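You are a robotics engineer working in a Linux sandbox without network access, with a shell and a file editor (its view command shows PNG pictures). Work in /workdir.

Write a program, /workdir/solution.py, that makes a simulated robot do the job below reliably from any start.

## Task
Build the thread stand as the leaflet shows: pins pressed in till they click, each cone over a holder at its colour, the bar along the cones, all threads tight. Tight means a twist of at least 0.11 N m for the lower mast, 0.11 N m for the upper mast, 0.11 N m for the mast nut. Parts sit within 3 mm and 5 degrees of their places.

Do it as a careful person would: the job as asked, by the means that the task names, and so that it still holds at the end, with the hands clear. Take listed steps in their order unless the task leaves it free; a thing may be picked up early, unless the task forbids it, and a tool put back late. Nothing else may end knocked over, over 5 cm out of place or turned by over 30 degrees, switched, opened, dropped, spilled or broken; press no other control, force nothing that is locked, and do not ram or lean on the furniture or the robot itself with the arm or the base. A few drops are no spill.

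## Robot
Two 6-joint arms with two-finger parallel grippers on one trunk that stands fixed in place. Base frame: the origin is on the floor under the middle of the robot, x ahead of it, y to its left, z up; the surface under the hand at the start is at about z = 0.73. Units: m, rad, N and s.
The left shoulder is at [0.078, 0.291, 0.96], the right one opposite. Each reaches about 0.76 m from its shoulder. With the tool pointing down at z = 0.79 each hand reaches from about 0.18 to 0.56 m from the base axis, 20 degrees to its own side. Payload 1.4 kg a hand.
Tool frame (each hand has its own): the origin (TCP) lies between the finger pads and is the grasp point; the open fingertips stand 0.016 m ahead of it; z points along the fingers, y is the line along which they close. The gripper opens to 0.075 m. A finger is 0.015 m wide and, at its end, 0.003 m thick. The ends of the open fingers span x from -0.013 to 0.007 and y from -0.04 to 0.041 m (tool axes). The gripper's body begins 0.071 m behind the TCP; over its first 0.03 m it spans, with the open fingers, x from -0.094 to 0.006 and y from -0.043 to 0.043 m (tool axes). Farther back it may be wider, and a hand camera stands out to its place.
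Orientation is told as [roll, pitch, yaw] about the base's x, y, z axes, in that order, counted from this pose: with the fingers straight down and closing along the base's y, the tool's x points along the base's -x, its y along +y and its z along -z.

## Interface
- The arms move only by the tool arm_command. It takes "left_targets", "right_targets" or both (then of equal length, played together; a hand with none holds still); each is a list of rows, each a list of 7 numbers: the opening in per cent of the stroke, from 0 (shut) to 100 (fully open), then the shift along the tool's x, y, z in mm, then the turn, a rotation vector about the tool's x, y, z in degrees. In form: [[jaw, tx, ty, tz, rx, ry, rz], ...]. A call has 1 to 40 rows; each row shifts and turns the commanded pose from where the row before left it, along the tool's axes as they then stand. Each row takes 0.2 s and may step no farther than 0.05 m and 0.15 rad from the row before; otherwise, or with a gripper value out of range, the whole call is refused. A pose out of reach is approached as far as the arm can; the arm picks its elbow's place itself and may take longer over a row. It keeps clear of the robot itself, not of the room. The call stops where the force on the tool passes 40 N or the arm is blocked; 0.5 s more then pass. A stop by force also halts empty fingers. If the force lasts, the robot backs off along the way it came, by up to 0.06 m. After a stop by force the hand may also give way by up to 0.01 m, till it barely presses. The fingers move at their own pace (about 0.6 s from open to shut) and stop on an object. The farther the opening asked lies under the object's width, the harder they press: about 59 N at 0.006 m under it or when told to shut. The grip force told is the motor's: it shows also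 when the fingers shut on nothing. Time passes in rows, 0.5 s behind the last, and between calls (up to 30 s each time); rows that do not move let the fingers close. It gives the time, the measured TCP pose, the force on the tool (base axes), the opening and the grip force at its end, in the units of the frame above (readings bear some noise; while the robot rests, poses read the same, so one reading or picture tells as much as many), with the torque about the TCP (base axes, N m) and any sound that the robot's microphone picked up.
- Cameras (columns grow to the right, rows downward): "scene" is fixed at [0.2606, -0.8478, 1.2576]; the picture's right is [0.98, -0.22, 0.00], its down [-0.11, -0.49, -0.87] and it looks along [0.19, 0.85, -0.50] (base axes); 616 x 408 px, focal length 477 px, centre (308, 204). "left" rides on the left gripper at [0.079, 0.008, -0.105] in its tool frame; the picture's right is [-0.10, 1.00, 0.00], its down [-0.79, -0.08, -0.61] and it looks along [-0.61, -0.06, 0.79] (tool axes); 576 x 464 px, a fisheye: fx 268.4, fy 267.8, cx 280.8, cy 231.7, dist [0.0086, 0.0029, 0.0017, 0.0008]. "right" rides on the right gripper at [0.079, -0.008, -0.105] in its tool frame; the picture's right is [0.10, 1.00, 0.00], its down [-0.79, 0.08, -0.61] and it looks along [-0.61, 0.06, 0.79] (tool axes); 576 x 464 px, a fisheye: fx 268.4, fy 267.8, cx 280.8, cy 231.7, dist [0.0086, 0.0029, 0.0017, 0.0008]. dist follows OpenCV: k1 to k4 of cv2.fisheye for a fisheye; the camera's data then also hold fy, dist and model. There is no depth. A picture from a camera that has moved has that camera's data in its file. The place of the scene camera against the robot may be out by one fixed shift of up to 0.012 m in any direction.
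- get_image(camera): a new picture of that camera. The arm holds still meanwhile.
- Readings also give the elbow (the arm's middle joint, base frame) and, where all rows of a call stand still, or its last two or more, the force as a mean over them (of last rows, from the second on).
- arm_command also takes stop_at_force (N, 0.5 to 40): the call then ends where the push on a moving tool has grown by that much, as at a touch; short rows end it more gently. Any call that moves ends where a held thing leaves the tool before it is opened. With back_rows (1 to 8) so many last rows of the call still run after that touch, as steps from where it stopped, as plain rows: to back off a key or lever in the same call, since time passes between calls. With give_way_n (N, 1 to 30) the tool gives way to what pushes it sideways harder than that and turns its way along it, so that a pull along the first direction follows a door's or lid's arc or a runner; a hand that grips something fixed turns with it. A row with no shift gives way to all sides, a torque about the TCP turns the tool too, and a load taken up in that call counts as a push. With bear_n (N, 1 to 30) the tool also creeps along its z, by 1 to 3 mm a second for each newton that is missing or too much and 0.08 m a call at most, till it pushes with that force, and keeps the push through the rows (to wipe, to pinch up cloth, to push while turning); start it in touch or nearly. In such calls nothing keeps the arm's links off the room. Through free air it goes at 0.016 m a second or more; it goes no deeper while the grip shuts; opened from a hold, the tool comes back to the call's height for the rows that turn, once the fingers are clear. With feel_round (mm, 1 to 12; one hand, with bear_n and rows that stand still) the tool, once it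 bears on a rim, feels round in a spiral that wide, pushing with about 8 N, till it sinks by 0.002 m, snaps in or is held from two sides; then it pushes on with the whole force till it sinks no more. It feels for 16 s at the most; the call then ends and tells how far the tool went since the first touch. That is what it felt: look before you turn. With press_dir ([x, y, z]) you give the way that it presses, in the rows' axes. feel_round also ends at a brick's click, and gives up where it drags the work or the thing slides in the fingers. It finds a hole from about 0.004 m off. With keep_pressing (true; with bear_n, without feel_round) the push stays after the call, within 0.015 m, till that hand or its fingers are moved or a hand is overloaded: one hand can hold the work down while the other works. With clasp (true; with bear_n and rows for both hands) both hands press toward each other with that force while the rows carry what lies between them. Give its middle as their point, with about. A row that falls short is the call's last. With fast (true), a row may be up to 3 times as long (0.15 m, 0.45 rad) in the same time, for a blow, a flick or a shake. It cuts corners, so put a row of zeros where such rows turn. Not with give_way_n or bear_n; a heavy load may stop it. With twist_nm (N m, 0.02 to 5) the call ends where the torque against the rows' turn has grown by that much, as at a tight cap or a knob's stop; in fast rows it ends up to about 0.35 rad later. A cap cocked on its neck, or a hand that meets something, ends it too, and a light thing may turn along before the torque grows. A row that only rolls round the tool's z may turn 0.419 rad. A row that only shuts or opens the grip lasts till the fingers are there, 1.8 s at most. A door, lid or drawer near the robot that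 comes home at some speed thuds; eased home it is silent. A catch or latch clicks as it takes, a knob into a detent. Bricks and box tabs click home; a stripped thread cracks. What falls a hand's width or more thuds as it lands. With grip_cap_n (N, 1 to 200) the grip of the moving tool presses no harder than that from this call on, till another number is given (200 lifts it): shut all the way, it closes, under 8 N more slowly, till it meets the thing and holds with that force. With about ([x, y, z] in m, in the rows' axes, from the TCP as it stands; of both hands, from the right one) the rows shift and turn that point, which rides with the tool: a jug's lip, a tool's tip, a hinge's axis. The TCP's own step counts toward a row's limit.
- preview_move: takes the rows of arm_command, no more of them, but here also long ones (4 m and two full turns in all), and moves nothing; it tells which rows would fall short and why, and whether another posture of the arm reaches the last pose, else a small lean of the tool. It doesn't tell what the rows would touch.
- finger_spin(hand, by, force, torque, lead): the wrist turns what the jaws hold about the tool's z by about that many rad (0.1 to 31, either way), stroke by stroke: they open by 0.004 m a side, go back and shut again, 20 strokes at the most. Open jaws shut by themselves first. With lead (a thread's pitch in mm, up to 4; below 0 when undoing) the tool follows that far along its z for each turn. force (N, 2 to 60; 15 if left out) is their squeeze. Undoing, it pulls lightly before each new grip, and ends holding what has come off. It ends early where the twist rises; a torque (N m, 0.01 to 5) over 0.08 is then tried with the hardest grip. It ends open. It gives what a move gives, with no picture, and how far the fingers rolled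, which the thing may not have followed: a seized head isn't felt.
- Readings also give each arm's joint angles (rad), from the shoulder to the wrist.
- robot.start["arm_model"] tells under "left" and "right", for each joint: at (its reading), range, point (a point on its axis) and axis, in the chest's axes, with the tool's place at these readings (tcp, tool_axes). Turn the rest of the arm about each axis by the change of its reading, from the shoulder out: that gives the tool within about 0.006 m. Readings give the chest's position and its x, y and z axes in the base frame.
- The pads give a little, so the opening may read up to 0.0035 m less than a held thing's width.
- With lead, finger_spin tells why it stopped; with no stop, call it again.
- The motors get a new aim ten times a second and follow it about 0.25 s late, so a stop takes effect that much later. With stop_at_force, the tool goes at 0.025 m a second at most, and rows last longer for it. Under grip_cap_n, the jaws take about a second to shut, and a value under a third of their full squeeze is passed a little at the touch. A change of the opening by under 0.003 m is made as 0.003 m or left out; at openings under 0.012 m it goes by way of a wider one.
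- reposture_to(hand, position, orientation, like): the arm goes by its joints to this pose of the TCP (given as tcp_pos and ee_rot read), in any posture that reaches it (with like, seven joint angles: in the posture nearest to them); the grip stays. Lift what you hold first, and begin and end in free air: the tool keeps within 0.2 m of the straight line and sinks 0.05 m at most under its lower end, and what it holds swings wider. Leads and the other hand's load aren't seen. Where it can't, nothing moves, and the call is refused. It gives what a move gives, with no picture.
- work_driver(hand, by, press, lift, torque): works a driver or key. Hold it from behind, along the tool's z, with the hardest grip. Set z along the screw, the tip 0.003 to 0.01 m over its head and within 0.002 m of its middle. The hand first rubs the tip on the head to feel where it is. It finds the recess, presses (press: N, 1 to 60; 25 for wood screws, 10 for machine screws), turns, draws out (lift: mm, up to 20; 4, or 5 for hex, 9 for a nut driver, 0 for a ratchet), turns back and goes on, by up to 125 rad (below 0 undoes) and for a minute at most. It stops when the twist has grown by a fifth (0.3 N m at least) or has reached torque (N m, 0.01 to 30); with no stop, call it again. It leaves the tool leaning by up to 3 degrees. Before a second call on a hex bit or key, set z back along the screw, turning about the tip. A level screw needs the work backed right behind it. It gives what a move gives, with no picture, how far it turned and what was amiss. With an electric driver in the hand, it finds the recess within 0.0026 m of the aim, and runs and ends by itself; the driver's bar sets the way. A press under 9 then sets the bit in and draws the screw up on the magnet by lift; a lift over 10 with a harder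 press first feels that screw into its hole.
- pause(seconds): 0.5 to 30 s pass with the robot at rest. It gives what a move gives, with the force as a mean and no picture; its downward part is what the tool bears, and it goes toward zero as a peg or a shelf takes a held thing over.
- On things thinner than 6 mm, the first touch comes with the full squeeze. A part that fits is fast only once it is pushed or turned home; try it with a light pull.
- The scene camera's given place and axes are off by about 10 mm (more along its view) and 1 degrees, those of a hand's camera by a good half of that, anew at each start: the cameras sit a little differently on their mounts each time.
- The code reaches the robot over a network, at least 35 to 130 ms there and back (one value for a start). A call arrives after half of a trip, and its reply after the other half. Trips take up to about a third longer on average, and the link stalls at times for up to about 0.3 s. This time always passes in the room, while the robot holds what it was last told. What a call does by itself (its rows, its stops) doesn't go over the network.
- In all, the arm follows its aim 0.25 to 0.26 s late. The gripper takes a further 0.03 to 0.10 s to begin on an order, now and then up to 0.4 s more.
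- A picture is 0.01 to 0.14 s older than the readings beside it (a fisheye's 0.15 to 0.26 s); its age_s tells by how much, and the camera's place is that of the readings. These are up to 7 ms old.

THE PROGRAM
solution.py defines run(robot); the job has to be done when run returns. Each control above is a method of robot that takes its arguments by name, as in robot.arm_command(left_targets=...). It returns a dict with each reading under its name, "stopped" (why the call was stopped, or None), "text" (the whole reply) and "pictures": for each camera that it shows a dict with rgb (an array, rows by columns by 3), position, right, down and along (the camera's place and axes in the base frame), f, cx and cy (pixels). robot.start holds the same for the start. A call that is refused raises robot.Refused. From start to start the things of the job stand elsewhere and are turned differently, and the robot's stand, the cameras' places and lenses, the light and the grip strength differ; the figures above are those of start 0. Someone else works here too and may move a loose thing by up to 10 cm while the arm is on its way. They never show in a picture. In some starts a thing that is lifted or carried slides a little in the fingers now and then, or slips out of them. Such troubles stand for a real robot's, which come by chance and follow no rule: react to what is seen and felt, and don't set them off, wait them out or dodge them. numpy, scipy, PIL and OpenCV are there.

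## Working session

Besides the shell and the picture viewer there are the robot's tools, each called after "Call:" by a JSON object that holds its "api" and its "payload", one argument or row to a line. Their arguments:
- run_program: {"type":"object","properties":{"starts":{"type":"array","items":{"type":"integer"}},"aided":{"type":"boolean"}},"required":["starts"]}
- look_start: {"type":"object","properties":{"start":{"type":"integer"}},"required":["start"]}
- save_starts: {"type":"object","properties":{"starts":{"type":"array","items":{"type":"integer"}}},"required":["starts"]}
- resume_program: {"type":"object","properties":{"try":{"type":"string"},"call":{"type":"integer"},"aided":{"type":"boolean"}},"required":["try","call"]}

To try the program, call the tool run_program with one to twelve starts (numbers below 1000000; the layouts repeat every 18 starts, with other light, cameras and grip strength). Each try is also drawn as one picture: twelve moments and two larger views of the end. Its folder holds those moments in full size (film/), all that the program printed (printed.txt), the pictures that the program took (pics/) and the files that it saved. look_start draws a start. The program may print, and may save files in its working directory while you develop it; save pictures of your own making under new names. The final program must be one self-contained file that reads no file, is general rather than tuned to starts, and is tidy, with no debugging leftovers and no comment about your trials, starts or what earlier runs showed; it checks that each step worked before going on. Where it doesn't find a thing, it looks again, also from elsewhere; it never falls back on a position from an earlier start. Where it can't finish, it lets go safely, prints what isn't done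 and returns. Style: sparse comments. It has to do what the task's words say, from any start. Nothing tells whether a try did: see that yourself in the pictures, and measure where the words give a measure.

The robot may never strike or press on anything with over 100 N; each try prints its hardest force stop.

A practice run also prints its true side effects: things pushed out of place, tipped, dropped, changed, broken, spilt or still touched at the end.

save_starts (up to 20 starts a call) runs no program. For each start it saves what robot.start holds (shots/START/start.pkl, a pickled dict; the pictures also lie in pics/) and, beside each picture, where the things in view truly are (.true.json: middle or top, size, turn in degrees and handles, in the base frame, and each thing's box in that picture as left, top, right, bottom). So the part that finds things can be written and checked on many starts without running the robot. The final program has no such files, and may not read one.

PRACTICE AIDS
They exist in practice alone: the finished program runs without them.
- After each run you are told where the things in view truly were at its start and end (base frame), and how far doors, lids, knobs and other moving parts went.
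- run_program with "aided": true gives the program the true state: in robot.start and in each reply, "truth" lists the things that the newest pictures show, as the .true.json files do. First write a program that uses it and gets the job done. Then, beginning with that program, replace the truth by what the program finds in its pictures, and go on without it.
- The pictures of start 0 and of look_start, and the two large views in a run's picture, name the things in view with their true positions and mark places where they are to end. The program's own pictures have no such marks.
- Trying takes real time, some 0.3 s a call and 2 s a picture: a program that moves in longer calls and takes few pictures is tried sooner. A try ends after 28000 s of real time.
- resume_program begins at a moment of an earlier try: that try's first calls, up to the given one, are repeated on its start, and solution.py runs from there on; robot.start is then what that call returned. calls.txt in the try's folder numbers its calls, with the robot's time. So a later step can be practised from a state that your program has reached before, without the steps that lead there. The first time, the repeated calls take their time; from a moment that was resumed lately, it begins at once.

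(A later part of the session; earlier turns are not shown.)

```bash
cd /workdir && cat src/60_job.py
```

```text
# ---------------------------------------------------------------- moving and looking

# Where a hand goes for an overview: x, y to its own side, z, heading to its own side, tilt.
SURVEY = ((0.27, 0.12, 1.01, -0.1, 0.05), (0.4, 0.12, 1.05, -0.1, 0.55), (0.39, 0.33, 1.05, 0.05, 0.5),
          (0.28, 0.33, 1.02, 0.25, 0.05))
# Where it rests: x, z, tilt.
RESTS = ((0.33, 1.03, 0.4), (0.35, 1.15, 0.7), (0.35, 1.3, 1.1))
UNSEEN = Thing("unseen parts", Block(0.7, 1.3, 0, 0.15), flat(0.52, 0))


class Worker:
    def __init__(self, robot):
        self.robot = robot
        self.arms = self.left, self.right = Arm(robot, "left"), Arm(robot, "right")
        self.base = Thing("cone stand base", Base(), flat(0.6, 0, math.pi / 2))
        self.things, self.sightings, self.ground, self.pending, self.unsure = [], [], None, None, True
        self.attempt, self.site, self.emptied, self.dropped, self.earlier = 0, None, set(), set(), []
        X, r = self.left.balls(self.left.q)
        self.bounds = Bounds(max(0.47, (X[0, :, 1] + r).max() + 0.01), -0.6, 0.55)

    def other(self, arm):
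        return self.right if arm is self.left else self.left

    def room(self, arm, but=(), alone=False, **hand):
        things = [t for t in self.things if t not in but] + [UNSEEN] * self.unsure
        return Room(arm, None if alone else self.other(arm), things, self.bounds, **hand)

    def go(self, arm, q):
        if arm.adrift:
            arm.realign()
        efforts = () if q is None else ((0.025, 40), (0.025, 100), (0.016, 200))
        route = next(filter(None, (self.room(arm).route(q, *effort) for effort in efforts)), None)
        if route is None:
            arm.barred += [] if q is None else [q]
            raise Trouble(f"the {arm.name} hand has no free way")
        if not arm.follow(route, 0.025 if arm.held else 0.04):
            raise Trouble(f"the {arm.name} arm was stopped on its way")

    def rest(self, arm, spare=None):
        """Parks an arm; higher up if the other one needs room for the posture spare."""
        side = np.sign(arm.kin.foot[1])
        for x, z, tilt in RESTS:
            q = arm.solve(tool_pose((x, 0.35 * side, z + 0.02 * bool(arm.held)), 0.15 * side, tilt))
            if spare is None or apart(arm.balls(q), self.other(arm).balls(spare)).min() > 0.09:
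                break
        if np.abs(q - arm.q).max() > 0.1:
            self.go(arm, q)

    def visit(self, arm, T):
        """Takes a hand to the pose T, with the other one out of its way."""
        q = arm.solve(T)
        self.rest(self.other(arm), q)
        self.go(arm, q)

    def look(self, arm):
        view = View(self.robot.get_image(camera=arm.name)["pictures"][arm.name])
        view.arm, view.q, view.way = arm, arm.q, arm.way
        view.hands = [(a, a.q, a.way, a.width, a.held, a.grip) for a in self.arms]
        for a in self.arms:
            if a.held:
                a.held.T = a.T @ a.grip
        self.cover(view)
        return view

    def cover(self, view):
        """Poses a view by the newest calibration, and notes what hides what in it."""
        view.T, view.covers = view.arm.cal.tool(view.q, view.way) @ view.arm.cal.mount, []
        places = {thing: thing.T for thing in self.things}
        for arm, q, way, width, held, grip in view.hands:
            view.cover("hand", arm.cal.tool(q, way), finger_slices(width))
            if held:
                places[held] = arm.cal.tool(q, way) @ grip
        for thing, T in places.items():
            view.cover(thing, T, thing.shape.slices)

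    def survey(self, offset=0.0):
        """Pictures of the whole work area from high up."""
        views = []
        for arm in self.arms:
            if arm.held:
                continue
            self.rest(self.other(arm))
            side, arm.jaw = np.sign(arm.kin.foot[1]), STROKE
            for x, y, z, heading, tilt in SURVEY:
                for lift in (0, 0.06):
                    p = (x + offset / 2 - lift, (y - offset) * side, z + lift)
                    q = arm.solve(tool_pose(p, (heading + 3 * offset) * side, tilt + lift))
                    if q is not None and self.room(arm).clearance(q)[0] > 0.03:
                        self.go(arm, q)
                        views.append(self.look(arm))
                        break
        return views

    def vantage(self, arm, thing, liking, nearest=0.2):
        """A posture with a free, slanting view of a thing; liking rates the bearing of the line of sight."""
        rng, room, other = np.random.default_rng(2), self.room(arm), self.other(arm)
        X = tf(thing.T, np.outer([0.05, 0.3, 0.55], thing.shape.height * UP))
        solids = Solids([t for t in self.things if t is not thing and (t.seat is None or norm((t.p - thing.p)[:2]) > 0.01)])
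        hand, radii = other.balls(other.q, load=False)
        options = []
        for _ in range(400):
            way, slope = arm.bearing(thing.p) + rng.uniform(-1.2, 1.2), rng.uniform(0.55, 1.1)
            distance, above, aside = rng.uniform(nearest, nearest + 0.12), rng.uniform(0.3, 0.6), rng.uniform(-0.5, 0.5)
            merit = liking(way) + 0.6 * slope - 2.5 * distance - 0.2 * abs(aside) - 0.2 * abs(way - arm.bearing(thing.p))
            eye = X[1] - distance * rotv([0, 0, way]) @ (math.sin(slope), 0, -math.cos(slope))
            T = tool_pose((0, 0, 0), way + aside, slope - 0.66 + above)
            options.append((merit, eye, shift(*(eye - tf(T, arm.cal.mount[:3, 3]))) @ T))
        for _, eye, T in sorted(options, key=lambda option: -option[0]):
            q = arm.solve(T, 0.1)
            rays = np.linspace(X, np.tile(eye, (3, 1)), 25)[3:].reshape(-1, 3)
            if q is not None and room.clearance(q)[0] > 0.03 and solids.distance(rays).min() > 0.003 \
                    and (norm(rays[:, None] - hand[0], axis=-1) - radii).min() > 0 and room.route(q):
                return q
        return None

    def joined(self, thing):
        """A thing and what moves with it: the base's fast parts, or the rack that a part stands in and its other parts."""
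        if thing is self.base:
            return [thing] + [t for t in self.things if t.seat is not None and t.shape in FAST]
        return [thing] + [t for t in self.things if thing.slot and t is not thing and thing.slot[0] in (t.name, t.slot and t.slot[0])]

    def refit(self, thing, view, slack=0.003, turn=0.02, doubt=1.0):
        """Fits a resting thing near where it is held to be."""
        cov = thing.doubt(slack, 0.0002, 0.001, turn)
        return Fit([view], self.joined(thing), thing.T, cov + camera_doubt(view, thing.T, 0.001 * doubt, 0.004 * doubt))

    def move_base(self, T):
        self.base.T = flat(*T[:2, 3], yaw_of(T))
        for thing in self.things:
            if thing.seat is not None:
                thing.T = self.base.T @ thing.seat

    def spot_base(self, view):
        """The base's fits, either way round, in a view whose pose is only roughly known."""
        for _, T in itertools.islice(standing([view], bare_table([view]), self.base.shape, "plate"), 1):
            for yaw in (0, math.pi):
                guess = flat(*T[:2, 3], yaw_of(T) % math.pi + yaw)
                for scale in (1, 0.7, 0.4):
                    ray = np.r_[unit(tf(inv(guess), view.T[:3, 3])), 0, 0, 0]
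                    cov = spread(0.012, 0.004, 0.002, 0.04, 0.035, 0.03) + np.outer(ray, ray) * 0.03 ** 2
                    fit = Fit([view], [self.base], guess, cov * scale ** 2)
                    guess = fit.T
                yield fit

    def find_base(self):
        """Finds the base in an overview and takes a first measure of the arms' errors from it."""
        for offset in (0, 0.07, -0.05):
            self.things = []
            found = [(view, fits) for view in self.survey(offset) for fits in [list(self.spot_base(view))] if fits]
            way = int(np.argmax([sum(fits[k].score ** 4 * fits[k].count for _, fits in found) for k in (0, 1)]))
            dev_note(self, "base", " ".join("%s%.2f/%.2f" % (v.arm.name[0], f[way].score, f[1 - way].score) for v, f in found))  #dev
            found = [(view, fits[way]) for view, fits in found if fits[way].score > 0.6 and fits[way].count > 150]
            if {view.arm for view, _ in found} == set(self.arms):
                break
        else:
            raise Trouble("the base isn't in sight")
        for view, fit in found:
            self.base.T = fit.T
        self.base.shape.order = label_order([(view, fit.T) for view, fit in found])
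        self.things, self.sightings = [self.base], [Sighting(view, fit, 0) for view, fit in found]
        self.move_base(calibrate(self.arms, self.sightings)[0])
        far = tf(self.base.T, corners(-0.195, 0.195, -0.055, 0.055, 0))[:, 0].max() + 0.04
        self.bounds = self.bounds._replace(far=max(far, self.bounds.far))

    def calibration_looks(self, arm, count):
        """Postures with the base in view that tell most about the arm's errors."""
        rng, room, found = np.random.default_rng(len(self.sightings)), self.room(arm), []
        for _ in range(500):
            aim = tf(self.base.T, (rng.uniform(-0.1, 0.1), rng.uniform(-0.04, 0.04), PLATE))
            T = tool_pose(aim, arm.bearing(aim) + rng.uniform(-1.4, 1.4), rng.uniform(0, 0.8))
            T = T @ twist([0, 0, 0, rng.uniform(-0.25, 0.25), 0, 0])
            ray = T[:3, :3] @ (-0.4, 0, 0.92)
            T[:3, 3] = aim - ray * (rng.uniform(0.87, 1.0) - aim[2]) / max(-ray[2], 0.45)
            q = arm.solve(T, 0.1) if ray[2] < -0.45 else None
            if q is not None and room.clearance(q)[0] > 0.04:
                camera, J = arm.cal.camera(q, 0)
                found.append((q, np.diag([1000] * 3 + [300] * 3) @ adjoint(inv(camera)) @ J))
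        H, chosen = np.diag(Calibration.SIGMA ** -2), []
        for _ in range(min(count, len(found))):
            cov = np.linalg.inv(H)
            q, J = found.pop(int(np.argmax([np.linalg.det(np.eye(6) + J @ cov @ J.T) for _, J in found])))
            H += J.T @ J
            chosen.append(q)
        while chosen:
            yield chosen.pop(int(np.argmin(np.abs(np.array(chosen) - arm.q) @ REACH)))

    def calibrate(self, count, doubt):
        """Looks at the base from many sides to learn the arms' errors."""
        group, fresh = len(self.sightings), []
        for arm in self.arms:
            self.rest(self.other(arm))
            arm.jaw, views = STROKE, []
            for q in self.calibration_looks(arm, count):
                self.go(arm, q)
                views.append(self.look(arm))
                fit = self.refit(self.base, views[-1], 0.004, doubt=doubt)
                if fit.score > 0.5 and fit.count > 100:
                    fresh.append(Sighting(views[-1], fit, group))
            if sum(s.view.arm is arm for s in fresh) < 0.6 * count:
                raise Trouble("the base isn't where it was")
            if arm.cal.tips is None:
                arm.cal.tips = fingertips(views)
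        place = calibrate(self.arms, self.sightings + fresh)[group]
        dev_note(self, "misfits", np.array([s.misfit for s in self.sightings + fresh]))  #dev
        if np.percentile([s.misfit for s in fresh], 75) > 8:
            raise Trouble("the base has moved meanwhile")
        self.sightings += fresh
        self.move_base(place)
        self.base.shape.order = label_order([(s.view, s.view.T @ s.seen) for s in self.sightings])

    def count(self, name):
        return sum(t.name == name for t in self.things)

    def admit(self, views, kind, T, slack, slot=None):
        """Adds a thing to those known if its edges show near the pose T; fainter ones do where it is expected."""
        if self.count(kind.name) >= kind.count:
            return
        thing = Thing(kind.name, kind.shape, T)
        thing.slot, expected = slot, kind.paint == "wood" or slot and slot not in self.emptied
        score, found, _ = confirm(views, thing, slack)
        thing.T = T if slot else rested(found, T)
        core = tf(thing.T, thing.shape.core)
        if kind.paint == "steel":
            painted = evidence(views, core, "dark", None)[0].mean() < 0.4
        else:
            painted = evidence(views, core, kind.paint)[0].mean() > 0.2
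        free = all(Solids([t]).distance(core).min() > 0 for t in self.things
                    if t.shape in HOLDS and (t.seat is None or t.shape is thing.shape))
        if slot: dev_note(self, "slot", kind.name, slot, slot in self.emptied, score)  #dev
        if score > (0.3 if expected else 0.48) and painted and free:
            self.things.append(thing)
            dev_found(self, thing, score)  #dev
            for view in views:
                self.cover(view)

    def list_things(self, views):
        """Finds the racks and the parts that are neither in the stand nor in a hand."""
        racks = [t for t in self.things if t.shape in (PIN_RACK, MAST_RACK)]
        self.things = [t for t in self.things if t is self.base or t.seat is not None or t in (self.left.held, self.right.held)]
        for view in views:
            self.cover(view)
        bare = bare_table(views)
        self.locate_base(views, bare)
        if self.pending and not (self.left.held or self.right.held):
            name, seat = self.pending
            for rise in (0, 0.003, 0.006, 0.009) if KINDS[name].shape in (PIN, *THREADED) else (0,):
                self.admit(views, KINDS[name], self.base.T @ shift(seat.x, AXIS_Y, seat.z + rise), 0.0015)
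        for kind in KINDS.values():
            if kind.shape in SLOTS:
                rack, places, foot = SLOTS[kind.shape]
                for T, x in itertools.product([t.T for t in self.things if t.name == rack], places):
                    self.admit(views, kind, T @ shift(x, 0, foot), 0.003, (rack, x))
            elif self.count(kind.name) < kind.count and (kind.count > 1 or kind.name not in self.dropped):
                allowed = np.array(list(map(Solids(self.things).distance, cells_at(0.005)))) > 0.005
                for _, T in itertools.islice(standing(views, bare, kind.shape, kind.paint, allowed), kind.count + 4):
                    self.admit(views, kind, T, 0.007)
            self.things += [t for t in racks if t.name == kind.name and not self.count(t.name)]

    def locate_base(self, views, bare):
        score, T, _ = confirm(views, self.base, 0.004, 0.15)
        if score < 0.45:
            fast = [t for t in self.things if t.seat is not None]
            for view in views:
                view.covers = [c for c in view.covers if c[1] is not self.base and c[1] not in fast]
            for _, T in itertools.islice(standing(views, bare, self.base.shape, "plate"), 1):
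                self.move_base(flat(*T[:2, 3], yaw_of(self.base.T) + wrap(yaw_of(T) - yaw_of(self.base.T), math.pi)))
            for view in views:
                self.cover(view)
            score, T, _ = confirm(views, self.base, 0.01, 0.15)
        dev_note(self, "base found", score, untwist(inv(self.base.T) @ T) * MM)  #dev
        if score < 0.35:
            raise Trouble("the base isn't in sight")
        self.move_base(T)
        for view in views:
            self.cover(view)

    def missing(self):
        return [kind.name for kind in KINDS.values() if self.count(kind.name) < kind.count]

    def could_be(self, thing):
        """Whether nothing else is in a part's place."""
        return Solids(self.things).distance(tf(thing.T, thing.shape.inner)).min() > -0.002

    def guesses(self, views, kind):
        """What may be a missing part, however it came to rest, best first; what showed earlier on counts against it."""
        seen = volume(views, kind.paint, self.base) - np.maximum(volume(self.earlier, kind.paint, self.base), 0)
        top, found = relief(self.things), []
        inside = (CELLS[..., 0] < self.bounds.far + 0.03) & (CELLS[..., 1] > self.bounds.right + 0.03)
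        known = np.float32(np.maximum(bare_table(views), top > 0) * inside)
        for shape in [kind.shape] + [EDGEWISE] * (kind.shape is BAR):
            for vote, T in resting(seen, top, known, shape):
                thing = Thing(kind.name, shape, T)
                thing.under = [self.base] * int(lookup(top, tf(T, shape.inner)[:, :2]).max() > 0)
                score, thing.T, _ = confirm(views, thing, 0.007)
                if self.could_be(thing) and (shape in (BAR, EDGEWISE) or thing.middle[2] < TABLE + 0.05 + shape.size):
                    found.append((score + 0.5 * vote - max(confirm(self.earlier, thing, 0.001)[0] - 0.35, 0), thing))
        found.sort(key=lambda guess: -guess[0])
        for value, thing in found[:6]: dev_note(self, "guess", thing.name, value, thing.middle * 1000, lean_of(thing.T) / DEG)  #dev
        return [thing for value, thing in found if value > 0.35]

    def look_closely(self, thing):
        views, known = [], self.things
        self.things = known + [thing]
        try:
            for aside in (-0.8, 0.8):
                for arm in sorted((a for a in self.arms if not a.held), key=lambda a: a.span(thing.p)):
                    self.rest(self.other(arm))
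                    arm.jaw, wish = STROKE, arm.bearing(thing.p) + aside
                    q = self.vantage(arm, thing, lambda way: 0.5 * math.cos(way - wish), 0.15)
                    if q is not None:
                        self.go(arm, q)
                        views.append(self.look(arm))
                        break
        finally:
            self.things = known
        for view in views:
            self.cover(view)
        return views

    def search(self, views, kind, guesses):
        """Looks from near by whether a missing part is where it is guessed to be, and how it lies."""
        for _ in range(5):
            guesses = [t for t in guesses if t.name == kind.name and self.could_be(t)]
            if not guesses or self.count(kind.name) >= kind.count:
                return
            first = guesses[0]
            rivals = [t for t in guesses if norm(t.middle - first.middle) < 0.012 + 0.3 * first.shape.size]
            guesses, close = [t for t in guesses if t not in rivals], self.look_closely(first) or views
            lying = kind.shape in THREADED and abs(first.T[2, 2]) < 0.7
            rivals = rivals[:5] + [first.reversed(way) for way in (-0.018, -0.008, 0.004) if lying]
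            fits = [(*confirm(close, thing, 0.005), thing) for thing in rivals]
            for score, T, merit, thing in fits: dev_note(self, "close", thing.name, score, merit, tf(T, thing.shape.middle) * 1000, T[:3, 2])  #dev
            score, T, _, thing = max(fits, key=lambda fit: fit[2])
            for view in close: dev_fit(self, "close", thing, view, Fit([view], [thing], T, camera_doubt(view, T, 0.001, 0.002), False))  #dev
            thing.T = T if thing.fallen else flat(*T[:2, 3], yaw_of(T), T[2, 3])
            if score > (0.36 if kind.shape is NUT else 0.47) and self.could_be(thing):
                self.things.append(thing)
                for view in views:
                    self.cover(view)

    def take_stock(self):
        """Looks where everything is, and again from elsewhere while something is missing."""
        views, former = [], [t for t in self.things if t.shape in HOLDS and t.seat is None]
        for offset in (0, 0.07, -0.05):
            views = views[-8:] + self.survey(offset)
            self.list_things(views)
            dev_note(self, "missing", self.missing())  #dev
            if not self.missing():
                self.earlier = views[-8:]
            for kind in [KINDS[name] for name in sorted(self.missing(), key=lambda name: name not in self.dropped)]:
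                self.search(views, kind, former)
                if offset and kind.shape in HOLDS and kind.name in self.missing():
                    self.search(views, kind, self.guesses(views, kind))
            former = [t for t in self.things if t.shape in HOLDS and t.seat is None]
            if not self.missing():
                break
        if self.ground is None:
            X = np.vstack([tf(t.T, t.shape.balls[:, :3]) for t in self.things])
            self.ground = cv2.convexHull(np.float32(X[:, :2]))
            self.bounds = Bounds(max(self.bounds.left, X[:, 1].max() + 0.07), min(X[:, 1].min() - 0.08, -0.6),
                                 max(self.bounds.far, X[:, 0].max() + 0.03))
        self.unsure = False

    def check_things(self, view):
        """Makes sure that the view shows no bare table where a thing should be, unless several overviews said otherwise."""
        for thing in self.things if self.attempt < 3 else ():
            paint = KINDS[thing.name].paint if thing.name in KINDS else None
            if paint not in (None, "steel") and thing.shape is not LOWER and thing.seat is None \
                    and thing not in (self.left.held, self.right.held) and norm(thing.p - view.T[:3, 3]) < 0.45:
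                seen, told = evidence([view], tf(thing.T, thing.shape.core), paint, but=[thing, *thing.under])
                if told.sum() >= 2 and seen.sum() / told.sum() < -0.25:
                    raise Trouble(f"the {thing.name} has been moved")
```

```bash
cd /workdir && cat src/70_handle.py
```

```text
# ---------------------------------------------------------------- picking and placing

Plan = namedtuple("Plan", "merit arm thing grip T gape", defaults=[None] * 5)
NO_PLAN = Plan(-np.inf)
TILTS = (0.35, 0.5, 0.62, 0.72, 0.8, 0.88, 0.98)
LOW_TILTS = (0.17, 0, -0.15, -0.3, -0.45)


def nominal_grip(shape, tilt, height=None):
    hold = HOLDS[shape]
    return inv(tool_pose((-hold.back, 0, height or hold.height), 0, tilt))


def tilt_of(grip):
    return math.atan2(grip[2, 0], -grip[2, 2])


def hand_pose(grip, p, heading):
    """The hand's pose that stands a part at p."""
    return flat(p[0], p[1], heading, p[2]) @ inv(grip)


def setting(thing, grip):
    """How a part is let go to stand: one that had fallen may lean so far that it still comes down on its foot."""
    shape = thing.shape
    if shape is EDGEWISE:
        return pose(rotv([0.9, 0, 0]), (0, 0.008, 0.009))
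    if not thing.fallen or shape in (BAR, *FAST):
        return np.eye(4)
    limit, tilt = 0.6 * math.atan2(shape.outline[0, 0], shape.middle[2]), tilt_of(grip)
    return stance(shape, np.clip(tilt - np.clip(tilt, -0.2, 0.75), -limit, limit))


def clear_height(shape):
    """How far the hand has to rise for its fingers to be over a part."""
    return shape.height - HOLDS[shape].height + 0.032


def hover(shape, seat):
    """How far over its seat a part is brought; a long one may have slid down in the fingers on the way."""
    return seat.entry - seat.z + (0.015 if shape in (BAR, NUT, HOLDER) else 0.027)


def seated(base, seat):
    return base @ shift(seat.x, AXIS_Y, seat.z)


class Handler(Worker):
    def loose(self, name):
        return [t for t in self.things if t.name == name and t.seat is None]

    def stud(self, T=None):
        return tf(self.base.T if T is None else T, (0, AXIS_Y, BOSS))

    def handy(self):
        return self.stud() - (0.15, 0, 0)

    def on_mate(self, thing):
        """Whether this is the part that is being fitted, and it sits on its mate."""
        if not self.pending or thing.name != self.pending[0] or lean_of(thing.T) > 0.3:
            return False
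        seat, (x, y, z) = self.pending[1], tf(inv(self.base.T), thing.p)
        return math.hypot(x - seat.x, y - AXIS_Y) < 0.006 + seat.play and seat.z - 0.005 < z < seat.entry - 0.003

    @contextlib.contextmanager
    def supposing(self, things):
        """For planning as if these were the things on the table and both hands were empty."""
        known, held = self.things, (self.left.held, self.right.held)
        self.things, self.left.held, self.right.held = things, None, None
        try:
            yield
        finally:
            self.things, (self.left.held, self.right.held) = known, held

    def headings(self, arm, shape, T):
        if isinstance(shape, Tinted):
            return [yaw_of(T), yaw_of(T) + math.pi]
        return arm.bearing(T[:3, 3]) + np.arange(-90, 91, 15) * DEG

    def reach(self, room, T, rise):
        """The merit of the hand's pose T and of the way down to it."""
        arm = room.arm
        ends = [arm.solve(raised(T, dz), 0.04 if arm.held else 0.07) for dz in (rise, 0.008, 0)]
        if any(q is None for q in ends) or any(np.abs(ends[0] - q) @ REACH < 0.06 for q in arm.barred):
            return -np.inf
        gaps = room.clearance([*np.linspace(ends[0], ends[1], int(rise / 0.02) + 2), ends[2]])
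        if min(gaps[:-1].min() - 0.004, gaps[-1]) <= (-0.005 if arm.held else 0):
            return -np.inf
        return 1 - max(1 - gaps[:-1].min() / 0.014, 0) - max(0.9 - ends[0][2], 0)

    def approach(self, room, grip, p, headings, rise):
        """The merit of the best heading for the hand at a part that stands at p and over it, and that heading."""
        best, bearing = (-np.inf, None), room.arm.bearing(p)
        for heading in sorted(headings, key=lambda h: abs(wrap(h - bearing))):
            cost = 0.15 * abs(wrap(heading - bearing))
            if 1 - cost < best[0]:
                break
            merit = self.reach(room, hand_pose(grip, p, heading), rise) - cost
            if merit > best[0]:
                best = (merit, heading)
        return best

    def swing(self, room, grip, p):
        """The headings, clockwise, through which the hand can turn a part that stands at p."""
        arm, ends = room.arm, []
        for way in (1, -1):
            turn = -0.1
            while turn < 1.15:
                q = arm.solve(hand_pose(grip, p, arm.bearing(p) + way * (turn + 0.1)), 0.1)
                if q is None or room.clearance(q)[0] < 0.008:
                    break
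                turn += 0.1
            ends.append(arm.bearing(p) + way * turn)
        return ends

    def room_at(self, arm, thing, p, **hand):
        """The room for a hand with a part at p, without the part and what it is fitted onto."""
        mates = [t for t in self.things if t.seat is not None and t.shape is not CONE and norm((t.p - p)[:2]) < 0.01]
        room = self.room(arm, [thing, *mates], **{"alone": True, "width": HOLDS[thing.shape].gape, "load": False, **hand})
        return room.plus([Thing(t.name, BAR, raised(t.T, -0.01)) for t in mates if t.shape is BAR and t is not thing])

    def placing(self, arm, thing, grip, goal, rise):
        """The merit of setting a part down at the pose goal, and the heading for it."""
        p, headings = goal[:3, 3], self.headings(arm, thing.shape, goal)
        room = self.room_at(arm, thing, p)
        if p[2] < TABLE + 0.003:
            return self.approach(room, grip @ inv(setting(thing, grip)), p, headings, rise)
        merit, heading = self.approach(room, grip, p, headings, rise)
        if heading is not None and thing.shape in THREADED:
            first, last = self.swing(room, grip, p)
            merit = merit - max(1.8 - (first - last), 0) if first - last > 0.6 else -np.inf
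        return merit, heading

    def plan(self, things, goal=None, rise=0.03):
        """The best way to take one of these parts to the pose goal (with None: just to take it)."""
        best = NO_PLAN
        for arm, tilt in itertools.product(self.arms, TILTS + LOW_TILTS):
            shape, merit = things[0].shape, 1 - 0.5 * tilt if tilt in TILTS else 0.45 + 0.3 * tilt
            grip = nominal_grip(shape, tilt)
            near = [t for t in things if arm.span(t.p) < 0.74]
            if arm.held or not near or merit + 1 < best.merit:
                continue
            if goal is not None:
                merit += self.placing(arm, things[0], grip, goal, rise)[0] - 1
            for thing in near:
                if merit + 1 > best.merit:
                    value, heading = self.approach(self.room_at(arm, thing, thing.p), grip, thing.p,
                                                   self.headings(arm, shape, thing.T), clear_height(shape))
                    if merit + value > best.merit:
                        best = Plan(merit + value, arm, thing, grip, flat(*thing.p[:2], heading, thing.p[2]), HOLDS[shape].gape)
        return best

    def sight(self, thing, view):
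        """Where a resting thing is, as the hand that took this view sees it."""
        fit = self.refit(thing, view)
        if fit.score < 0.5:
            wide = self.refit(thing, view, 0.009, 0.05)
            fit = wide if wide.score > fit.score + 0.1 else fit
        dev_fit(self, "sight", thing, view, fit)  #dev
        if fit.score < (0.2 if self.attempt else 0.3):
            raise Trouble(f"the {thing.name} isn't where it was")
        return fit.T

    def close_on(self, arm, thing, grip, short):
        """Brings the open fingers round a part, stopping first a little short of it, and shuts them."""
        T, gape = thing.T @ inv(grip), arm.jaw
        arm.slide(T @ short)
        if arm.settle(T, 0.0013, tries=8, upright=0.8) > 0.005:
            raise Trouble(f"the {arm.name} hand doesn't get to the {thing.name}")
        arm.set_jaw(0)
        dev_note(self, "gripped", arm.width * 1000, arm.squeeze, untwist(inv(T) @ arm.T) * MM)  #dev
        if not -0.0065 < arm.width - HOLDS[thing.shape].across < (0.012 if thing.fallen or thing.shape in (CONE, HOLDER) else 0.003):
            arm.set_jaw(gape)
            raise Trouble(f"the fingers missed the {thing.name}")
        found = inv(arm.T) @ thing.T
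        pitch = untwist(found @ inv(grip))[4]
        arm.held, arm.grip = thing, pose(rotv([0, pitch, 0]) @ grip[:3, :3], found[:3, 3] * (1, 0, 1))

    def grasp(self, plan):
        _, arm, thing, grip, T, gape = plan
        arm.jaw = gape
        self.visit(arm, raised(T @ inv(grip), clear_height(thing.shape)))
        view = self.look(arm)
        self.check_things(view)
        move = self.sight(thing, view) @ inv(thing.T)
        for other in self.joined(thing)[1:]:
            other.T = rested(move @ other.T, other.T)
        T = move @ T
        thing.T = T if thing.fallen else flat(*T[:2, 3], yaw_of(T), T[2, 3])
        self.close_on(arm, thing, grip, shift(*0.004 * (grip @ inv(T))[:3, 2]))
        return view

    def pick(self, plan):
        self.grasp(plan)
        self.emptied.add(plan.thing.slot)
        plan.thing.slot = None
        plan.arm.slide(raised(plan.arm.T, 0.035 if plan.thing.shape is PIN else 0.028), learn=False)

    def fit_held(self, arm, view, grip, slide=0.0008, turn=0.012, across=0.001):
        """Fits the held part near a grip; the other hand's view comes with a doubt of its own, which is left out again."""
        A, T = adjoint(inv(grip)), arm.T @ grip
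        cov = A @ spread(across, 0.0005, across, 0.004, turn, 0.004) @ A.T + spread(0, 0, slide, 0, 0, 0)
        total = cov + camera_doubt(view, T, 0.0015, 0.004) * (view.arm is not arm)
        fit = Fit([view], [arm.held], T, total)
        fit.grip = grip @ twist(cov @ np.linalg.solve(total, untwist(inv(T) @ fit.T)))
        return fit

    def side_view(self, arm):
        """The other hand's picture of the held part, taken along the line on which the fingers close."""
        other, across = self.other(arm), yaw_of(arm.T @ pose(DOWN)) + math.pi / 2
        q = None if other.held else self.vantage(other, arm.held, lambda way: abs(math.cos(way - across)))
        if q is None:
            return None
        self.go(other, q)
        view = self.look(other)
        self.rest(other, arm.q)
        return view

    def regard_held(self, arm, view, doubtful=False):
        """Measures how the part sits in the fingers; if it may have slid or turned, the other hand looks as well."""
        thing, grip = arm.held, arm.grip
        best = self.fit_held(arm, view, grip)
        slid = max((self.fit_held(arm, view, grip @ shift(0, 0, -way), 0.003) for way in (0.007, 0.014, 0.021, 0.028)),
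                   key=lambda fit: fit.merit)
        dev_fit(self, "held %.1f %.1f" % (slid.merit - best.merit, (inv(grip) @ slid.grip)[2, 3] * 1000), thing, view, best)  #dev
        if slid.merit > best.merit + 2 + 0.03 * best.count:
            best, doubtful = slid, True
        side = self.side_view(arm) if doubtful or best.score < 0.35 else None
        if side:
            pairs = []
            for way, pitch in itertools.product((-0.006, 0, 0.008, 0.016, 0.024), (-0.36, -0.24, -0.12, 0, 0.12, 0.24, 0.36)):
                far = self.fit_held(arm, side, twist([0, 0, 0, 0, pitch, 0]) @ grip @ shift(0, 0, -way), 0.003, 0.05, 0.002)
                pairs.append((far.merit - abs(way) / 0.012 - abs(pitch) / 0.15, far))
            pairs = [(merit + near.merit, far, near) for merit, far in sorted(pairs, key=lambda pair: -pair[0])[:6]
                     for near in [self.fit_held(arm, view, far.grip, 0.002, 0.008)]]
            _, far, near = max(pairs, key=lambda pair: pair[0])
            dev_fit(self, "side", thing, side, far)  #dev
            dev_fit(self, "again", thing, view, near)  #dev
            if far.score > 0.4 and far.share > 0.3 and far.count > 20 and near.score > 0.35:
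                best = near
        if best.score > 0.25:
            arm.grip = best.grip
            thing.T = arm.T @ arm.grip

    def release(self, arm):
        thing = arm.held
        thing.T = arm.T @ arm.grip
        arm.held = None
        arm.set_jaw(HOLDS[thing.shape].gape)
        self.back_off(arm, clear_height(thing.shape))

    def back_off(self, arm, rise):
        start, ahead = arm.T, unit(arm.T[:3, 2] * LEVEL)
        for way in (UP, UP - 0.4 * ahead, UP - ahead, -start[:3, 2]):
            path = [arm.solve(shift(*(share * rise * way)) @ start, 0.05) for share in (0.25, 0.5, 0.75, 1)]
            if path[-1] is not None:
                return arm.follow([q for q in path if q is not None], 0.012)
        return arm.follow([arm.q + arm.kin.sign * (0, -2 * rise, 0, 0, 0, 0)], 0.012)

    def put_down(self, arm, goal):
        """Stands the held part on the table."""
        thing = arm.held
        heading = self.placing(arm, thing, arm.grip, goal, 0.03)[1]
        if heading is None:
            raise Trouble(f"the {thing.name} can't be put down there")
        goal = flat(*goal[:2, 3], heading) @ setting(thing, arm.grip)
        self.visit(arm, raised(goal, 0.03) @ inv(arm.grip))
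        self.regard_held(arm, self.look(arm))
        arm.slide(raised(goal, 0.003) @ inv(arm.grip))
        arm.slide(raised(goal, -0.002) @ inv(arm.grip), 0.003, push=(tf(arm.grip, thing.shape.middle), -1.5 * UP))
        self.release(arm)
        thing.T = flat(*thing.p[:2], heading)
        thing.shape, thing.fallen, thing.relayed, thing.under = KINDS[thing.name].shape, False, False, []
        thing.T = rested(self.sight(thing, self.look(arm)), thing.T)
        self.dropped.discard(thing.name)

    def on_table(self, X, margin=0.0):
        """Whether points lie within the ground on which things were found."""
        return np.array([cv2.pointPolygonTest(self.ground, (float(x), float(y)), True) >= margin
                         for x, y in np.reshape(X, (-1, 3))[:, :2]]).reshape(np.shape(X)[:-1])

    def free_spots(self, thing, wish, keep_free=(), tight=False):
        """Poses on the table with room for a part, the nearest to wish first."""
        solids = Solids([t for t in self.things if t is not thing] + list(keep_free) + CHEST)
        pitch, margin, beyond = (0.015, 0.015, 0.012) if tight else (0.025, 0.025, 0)
        grid = np.mgrid[0.2:0.7:pitch, -0.55:0.55:pitch].reshape(2, -1).T
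        grid = np.c_[grid, np.full(len(grid), TABLE)]
        grid = grid[self.on_table(grid, -beyond) & (solids.distance(grid + 0.008 * UP) > margin + 0.005)]
        balls, given = thing.shape.balls[thing.shape.balls[:, 2] < 0.02], []
        for p in grid[np.argsort(norm((grid - wish)[:, :2], axis=1))]:
            for yaw in np.arange(12) * 15 * DEG if isinstance(thing.shape, Tinted) else [0]:
                T = flat(*p[:2], yaw)
                X, ends = tf(T, balls[:, :3]), tf(T, np.outer((-1, 1), (thing.shape.radius, 0, 0)))
                if all(norm(ends - other, axis=1).max() >= 1.6 * pitch for other in given) \
                        and (solids.distance(X) - balls[:, 3]).min() > margin and self.on_table(X[::5], -0.02 - beyond).all():
                    given.append(ends)
                    yield T

    def prospect(self, thing, spot, seat=None):
        """The merit of taking a part from the pose spot to its seat, with the stand as it will be by then."""
        part, site = Thing(thing.name, KINDS[thing.name].shape, spot), self.base.T if self.site is None else self.site
        earlier = list(SEATS)[:list(SEATS).index(part.shape)]
        things = [t for t in self.things if t not in (self.base, thing) and t.shape not in earlier]
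        things += [Thing("part", shape, seated(site, s), np.eye(4)) for shape in earlier for s in SEATS[shape]]
        with self.supposing(things + [Thing("base", self.base.shape, site)]):
            if seat or part.shape in (BAR, NUT):
                seat = seat or SEATS[part.shape][0]
                return self.plan([part], seated(site, seat), hover(part.shape, seat)).merit
            return self.plan([part]).merit - 0.2

    def parking(self, thing, wish, keep_free=(), seat=None):
        """A free spot near wish from which a part can later be taken to its seat, and the plan for getting it there."""
        holder, best = [arm for arm in self.arms if arm.held is thing], (-np.inf, None, None)
        for tight in (False, True):
            for judged, spot in enumerate(self.free_spots(thing, wish, keep_free, tight), 1):
                if holder:
                    there = Plan(self.placing(holder[0], thing, holder[0].grip, spot, 0.03)[0], holder[0], thing)
                else:
                    there = self.plan([thing], spot)
                if there.merit + 0.6 > best[0]:
                    merit = min(self.prospect(thing, spot, seat), there.merit + 0.6) - 0.3 * tight
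                    best = max(best, (merit, spot, there), key=lambda option: option[0])
                if best[0] > 1.3 - 0.03 * judged or judged > 80:
                    break
            if best[0] > 0.3:
                break
        dev_note(self, "aside", thing.name, best[0], best[1] is not None and (best[1][:3, 3], yaw_of(best[1]), best[2].arm.name))  #dev
        return best[1:]
```

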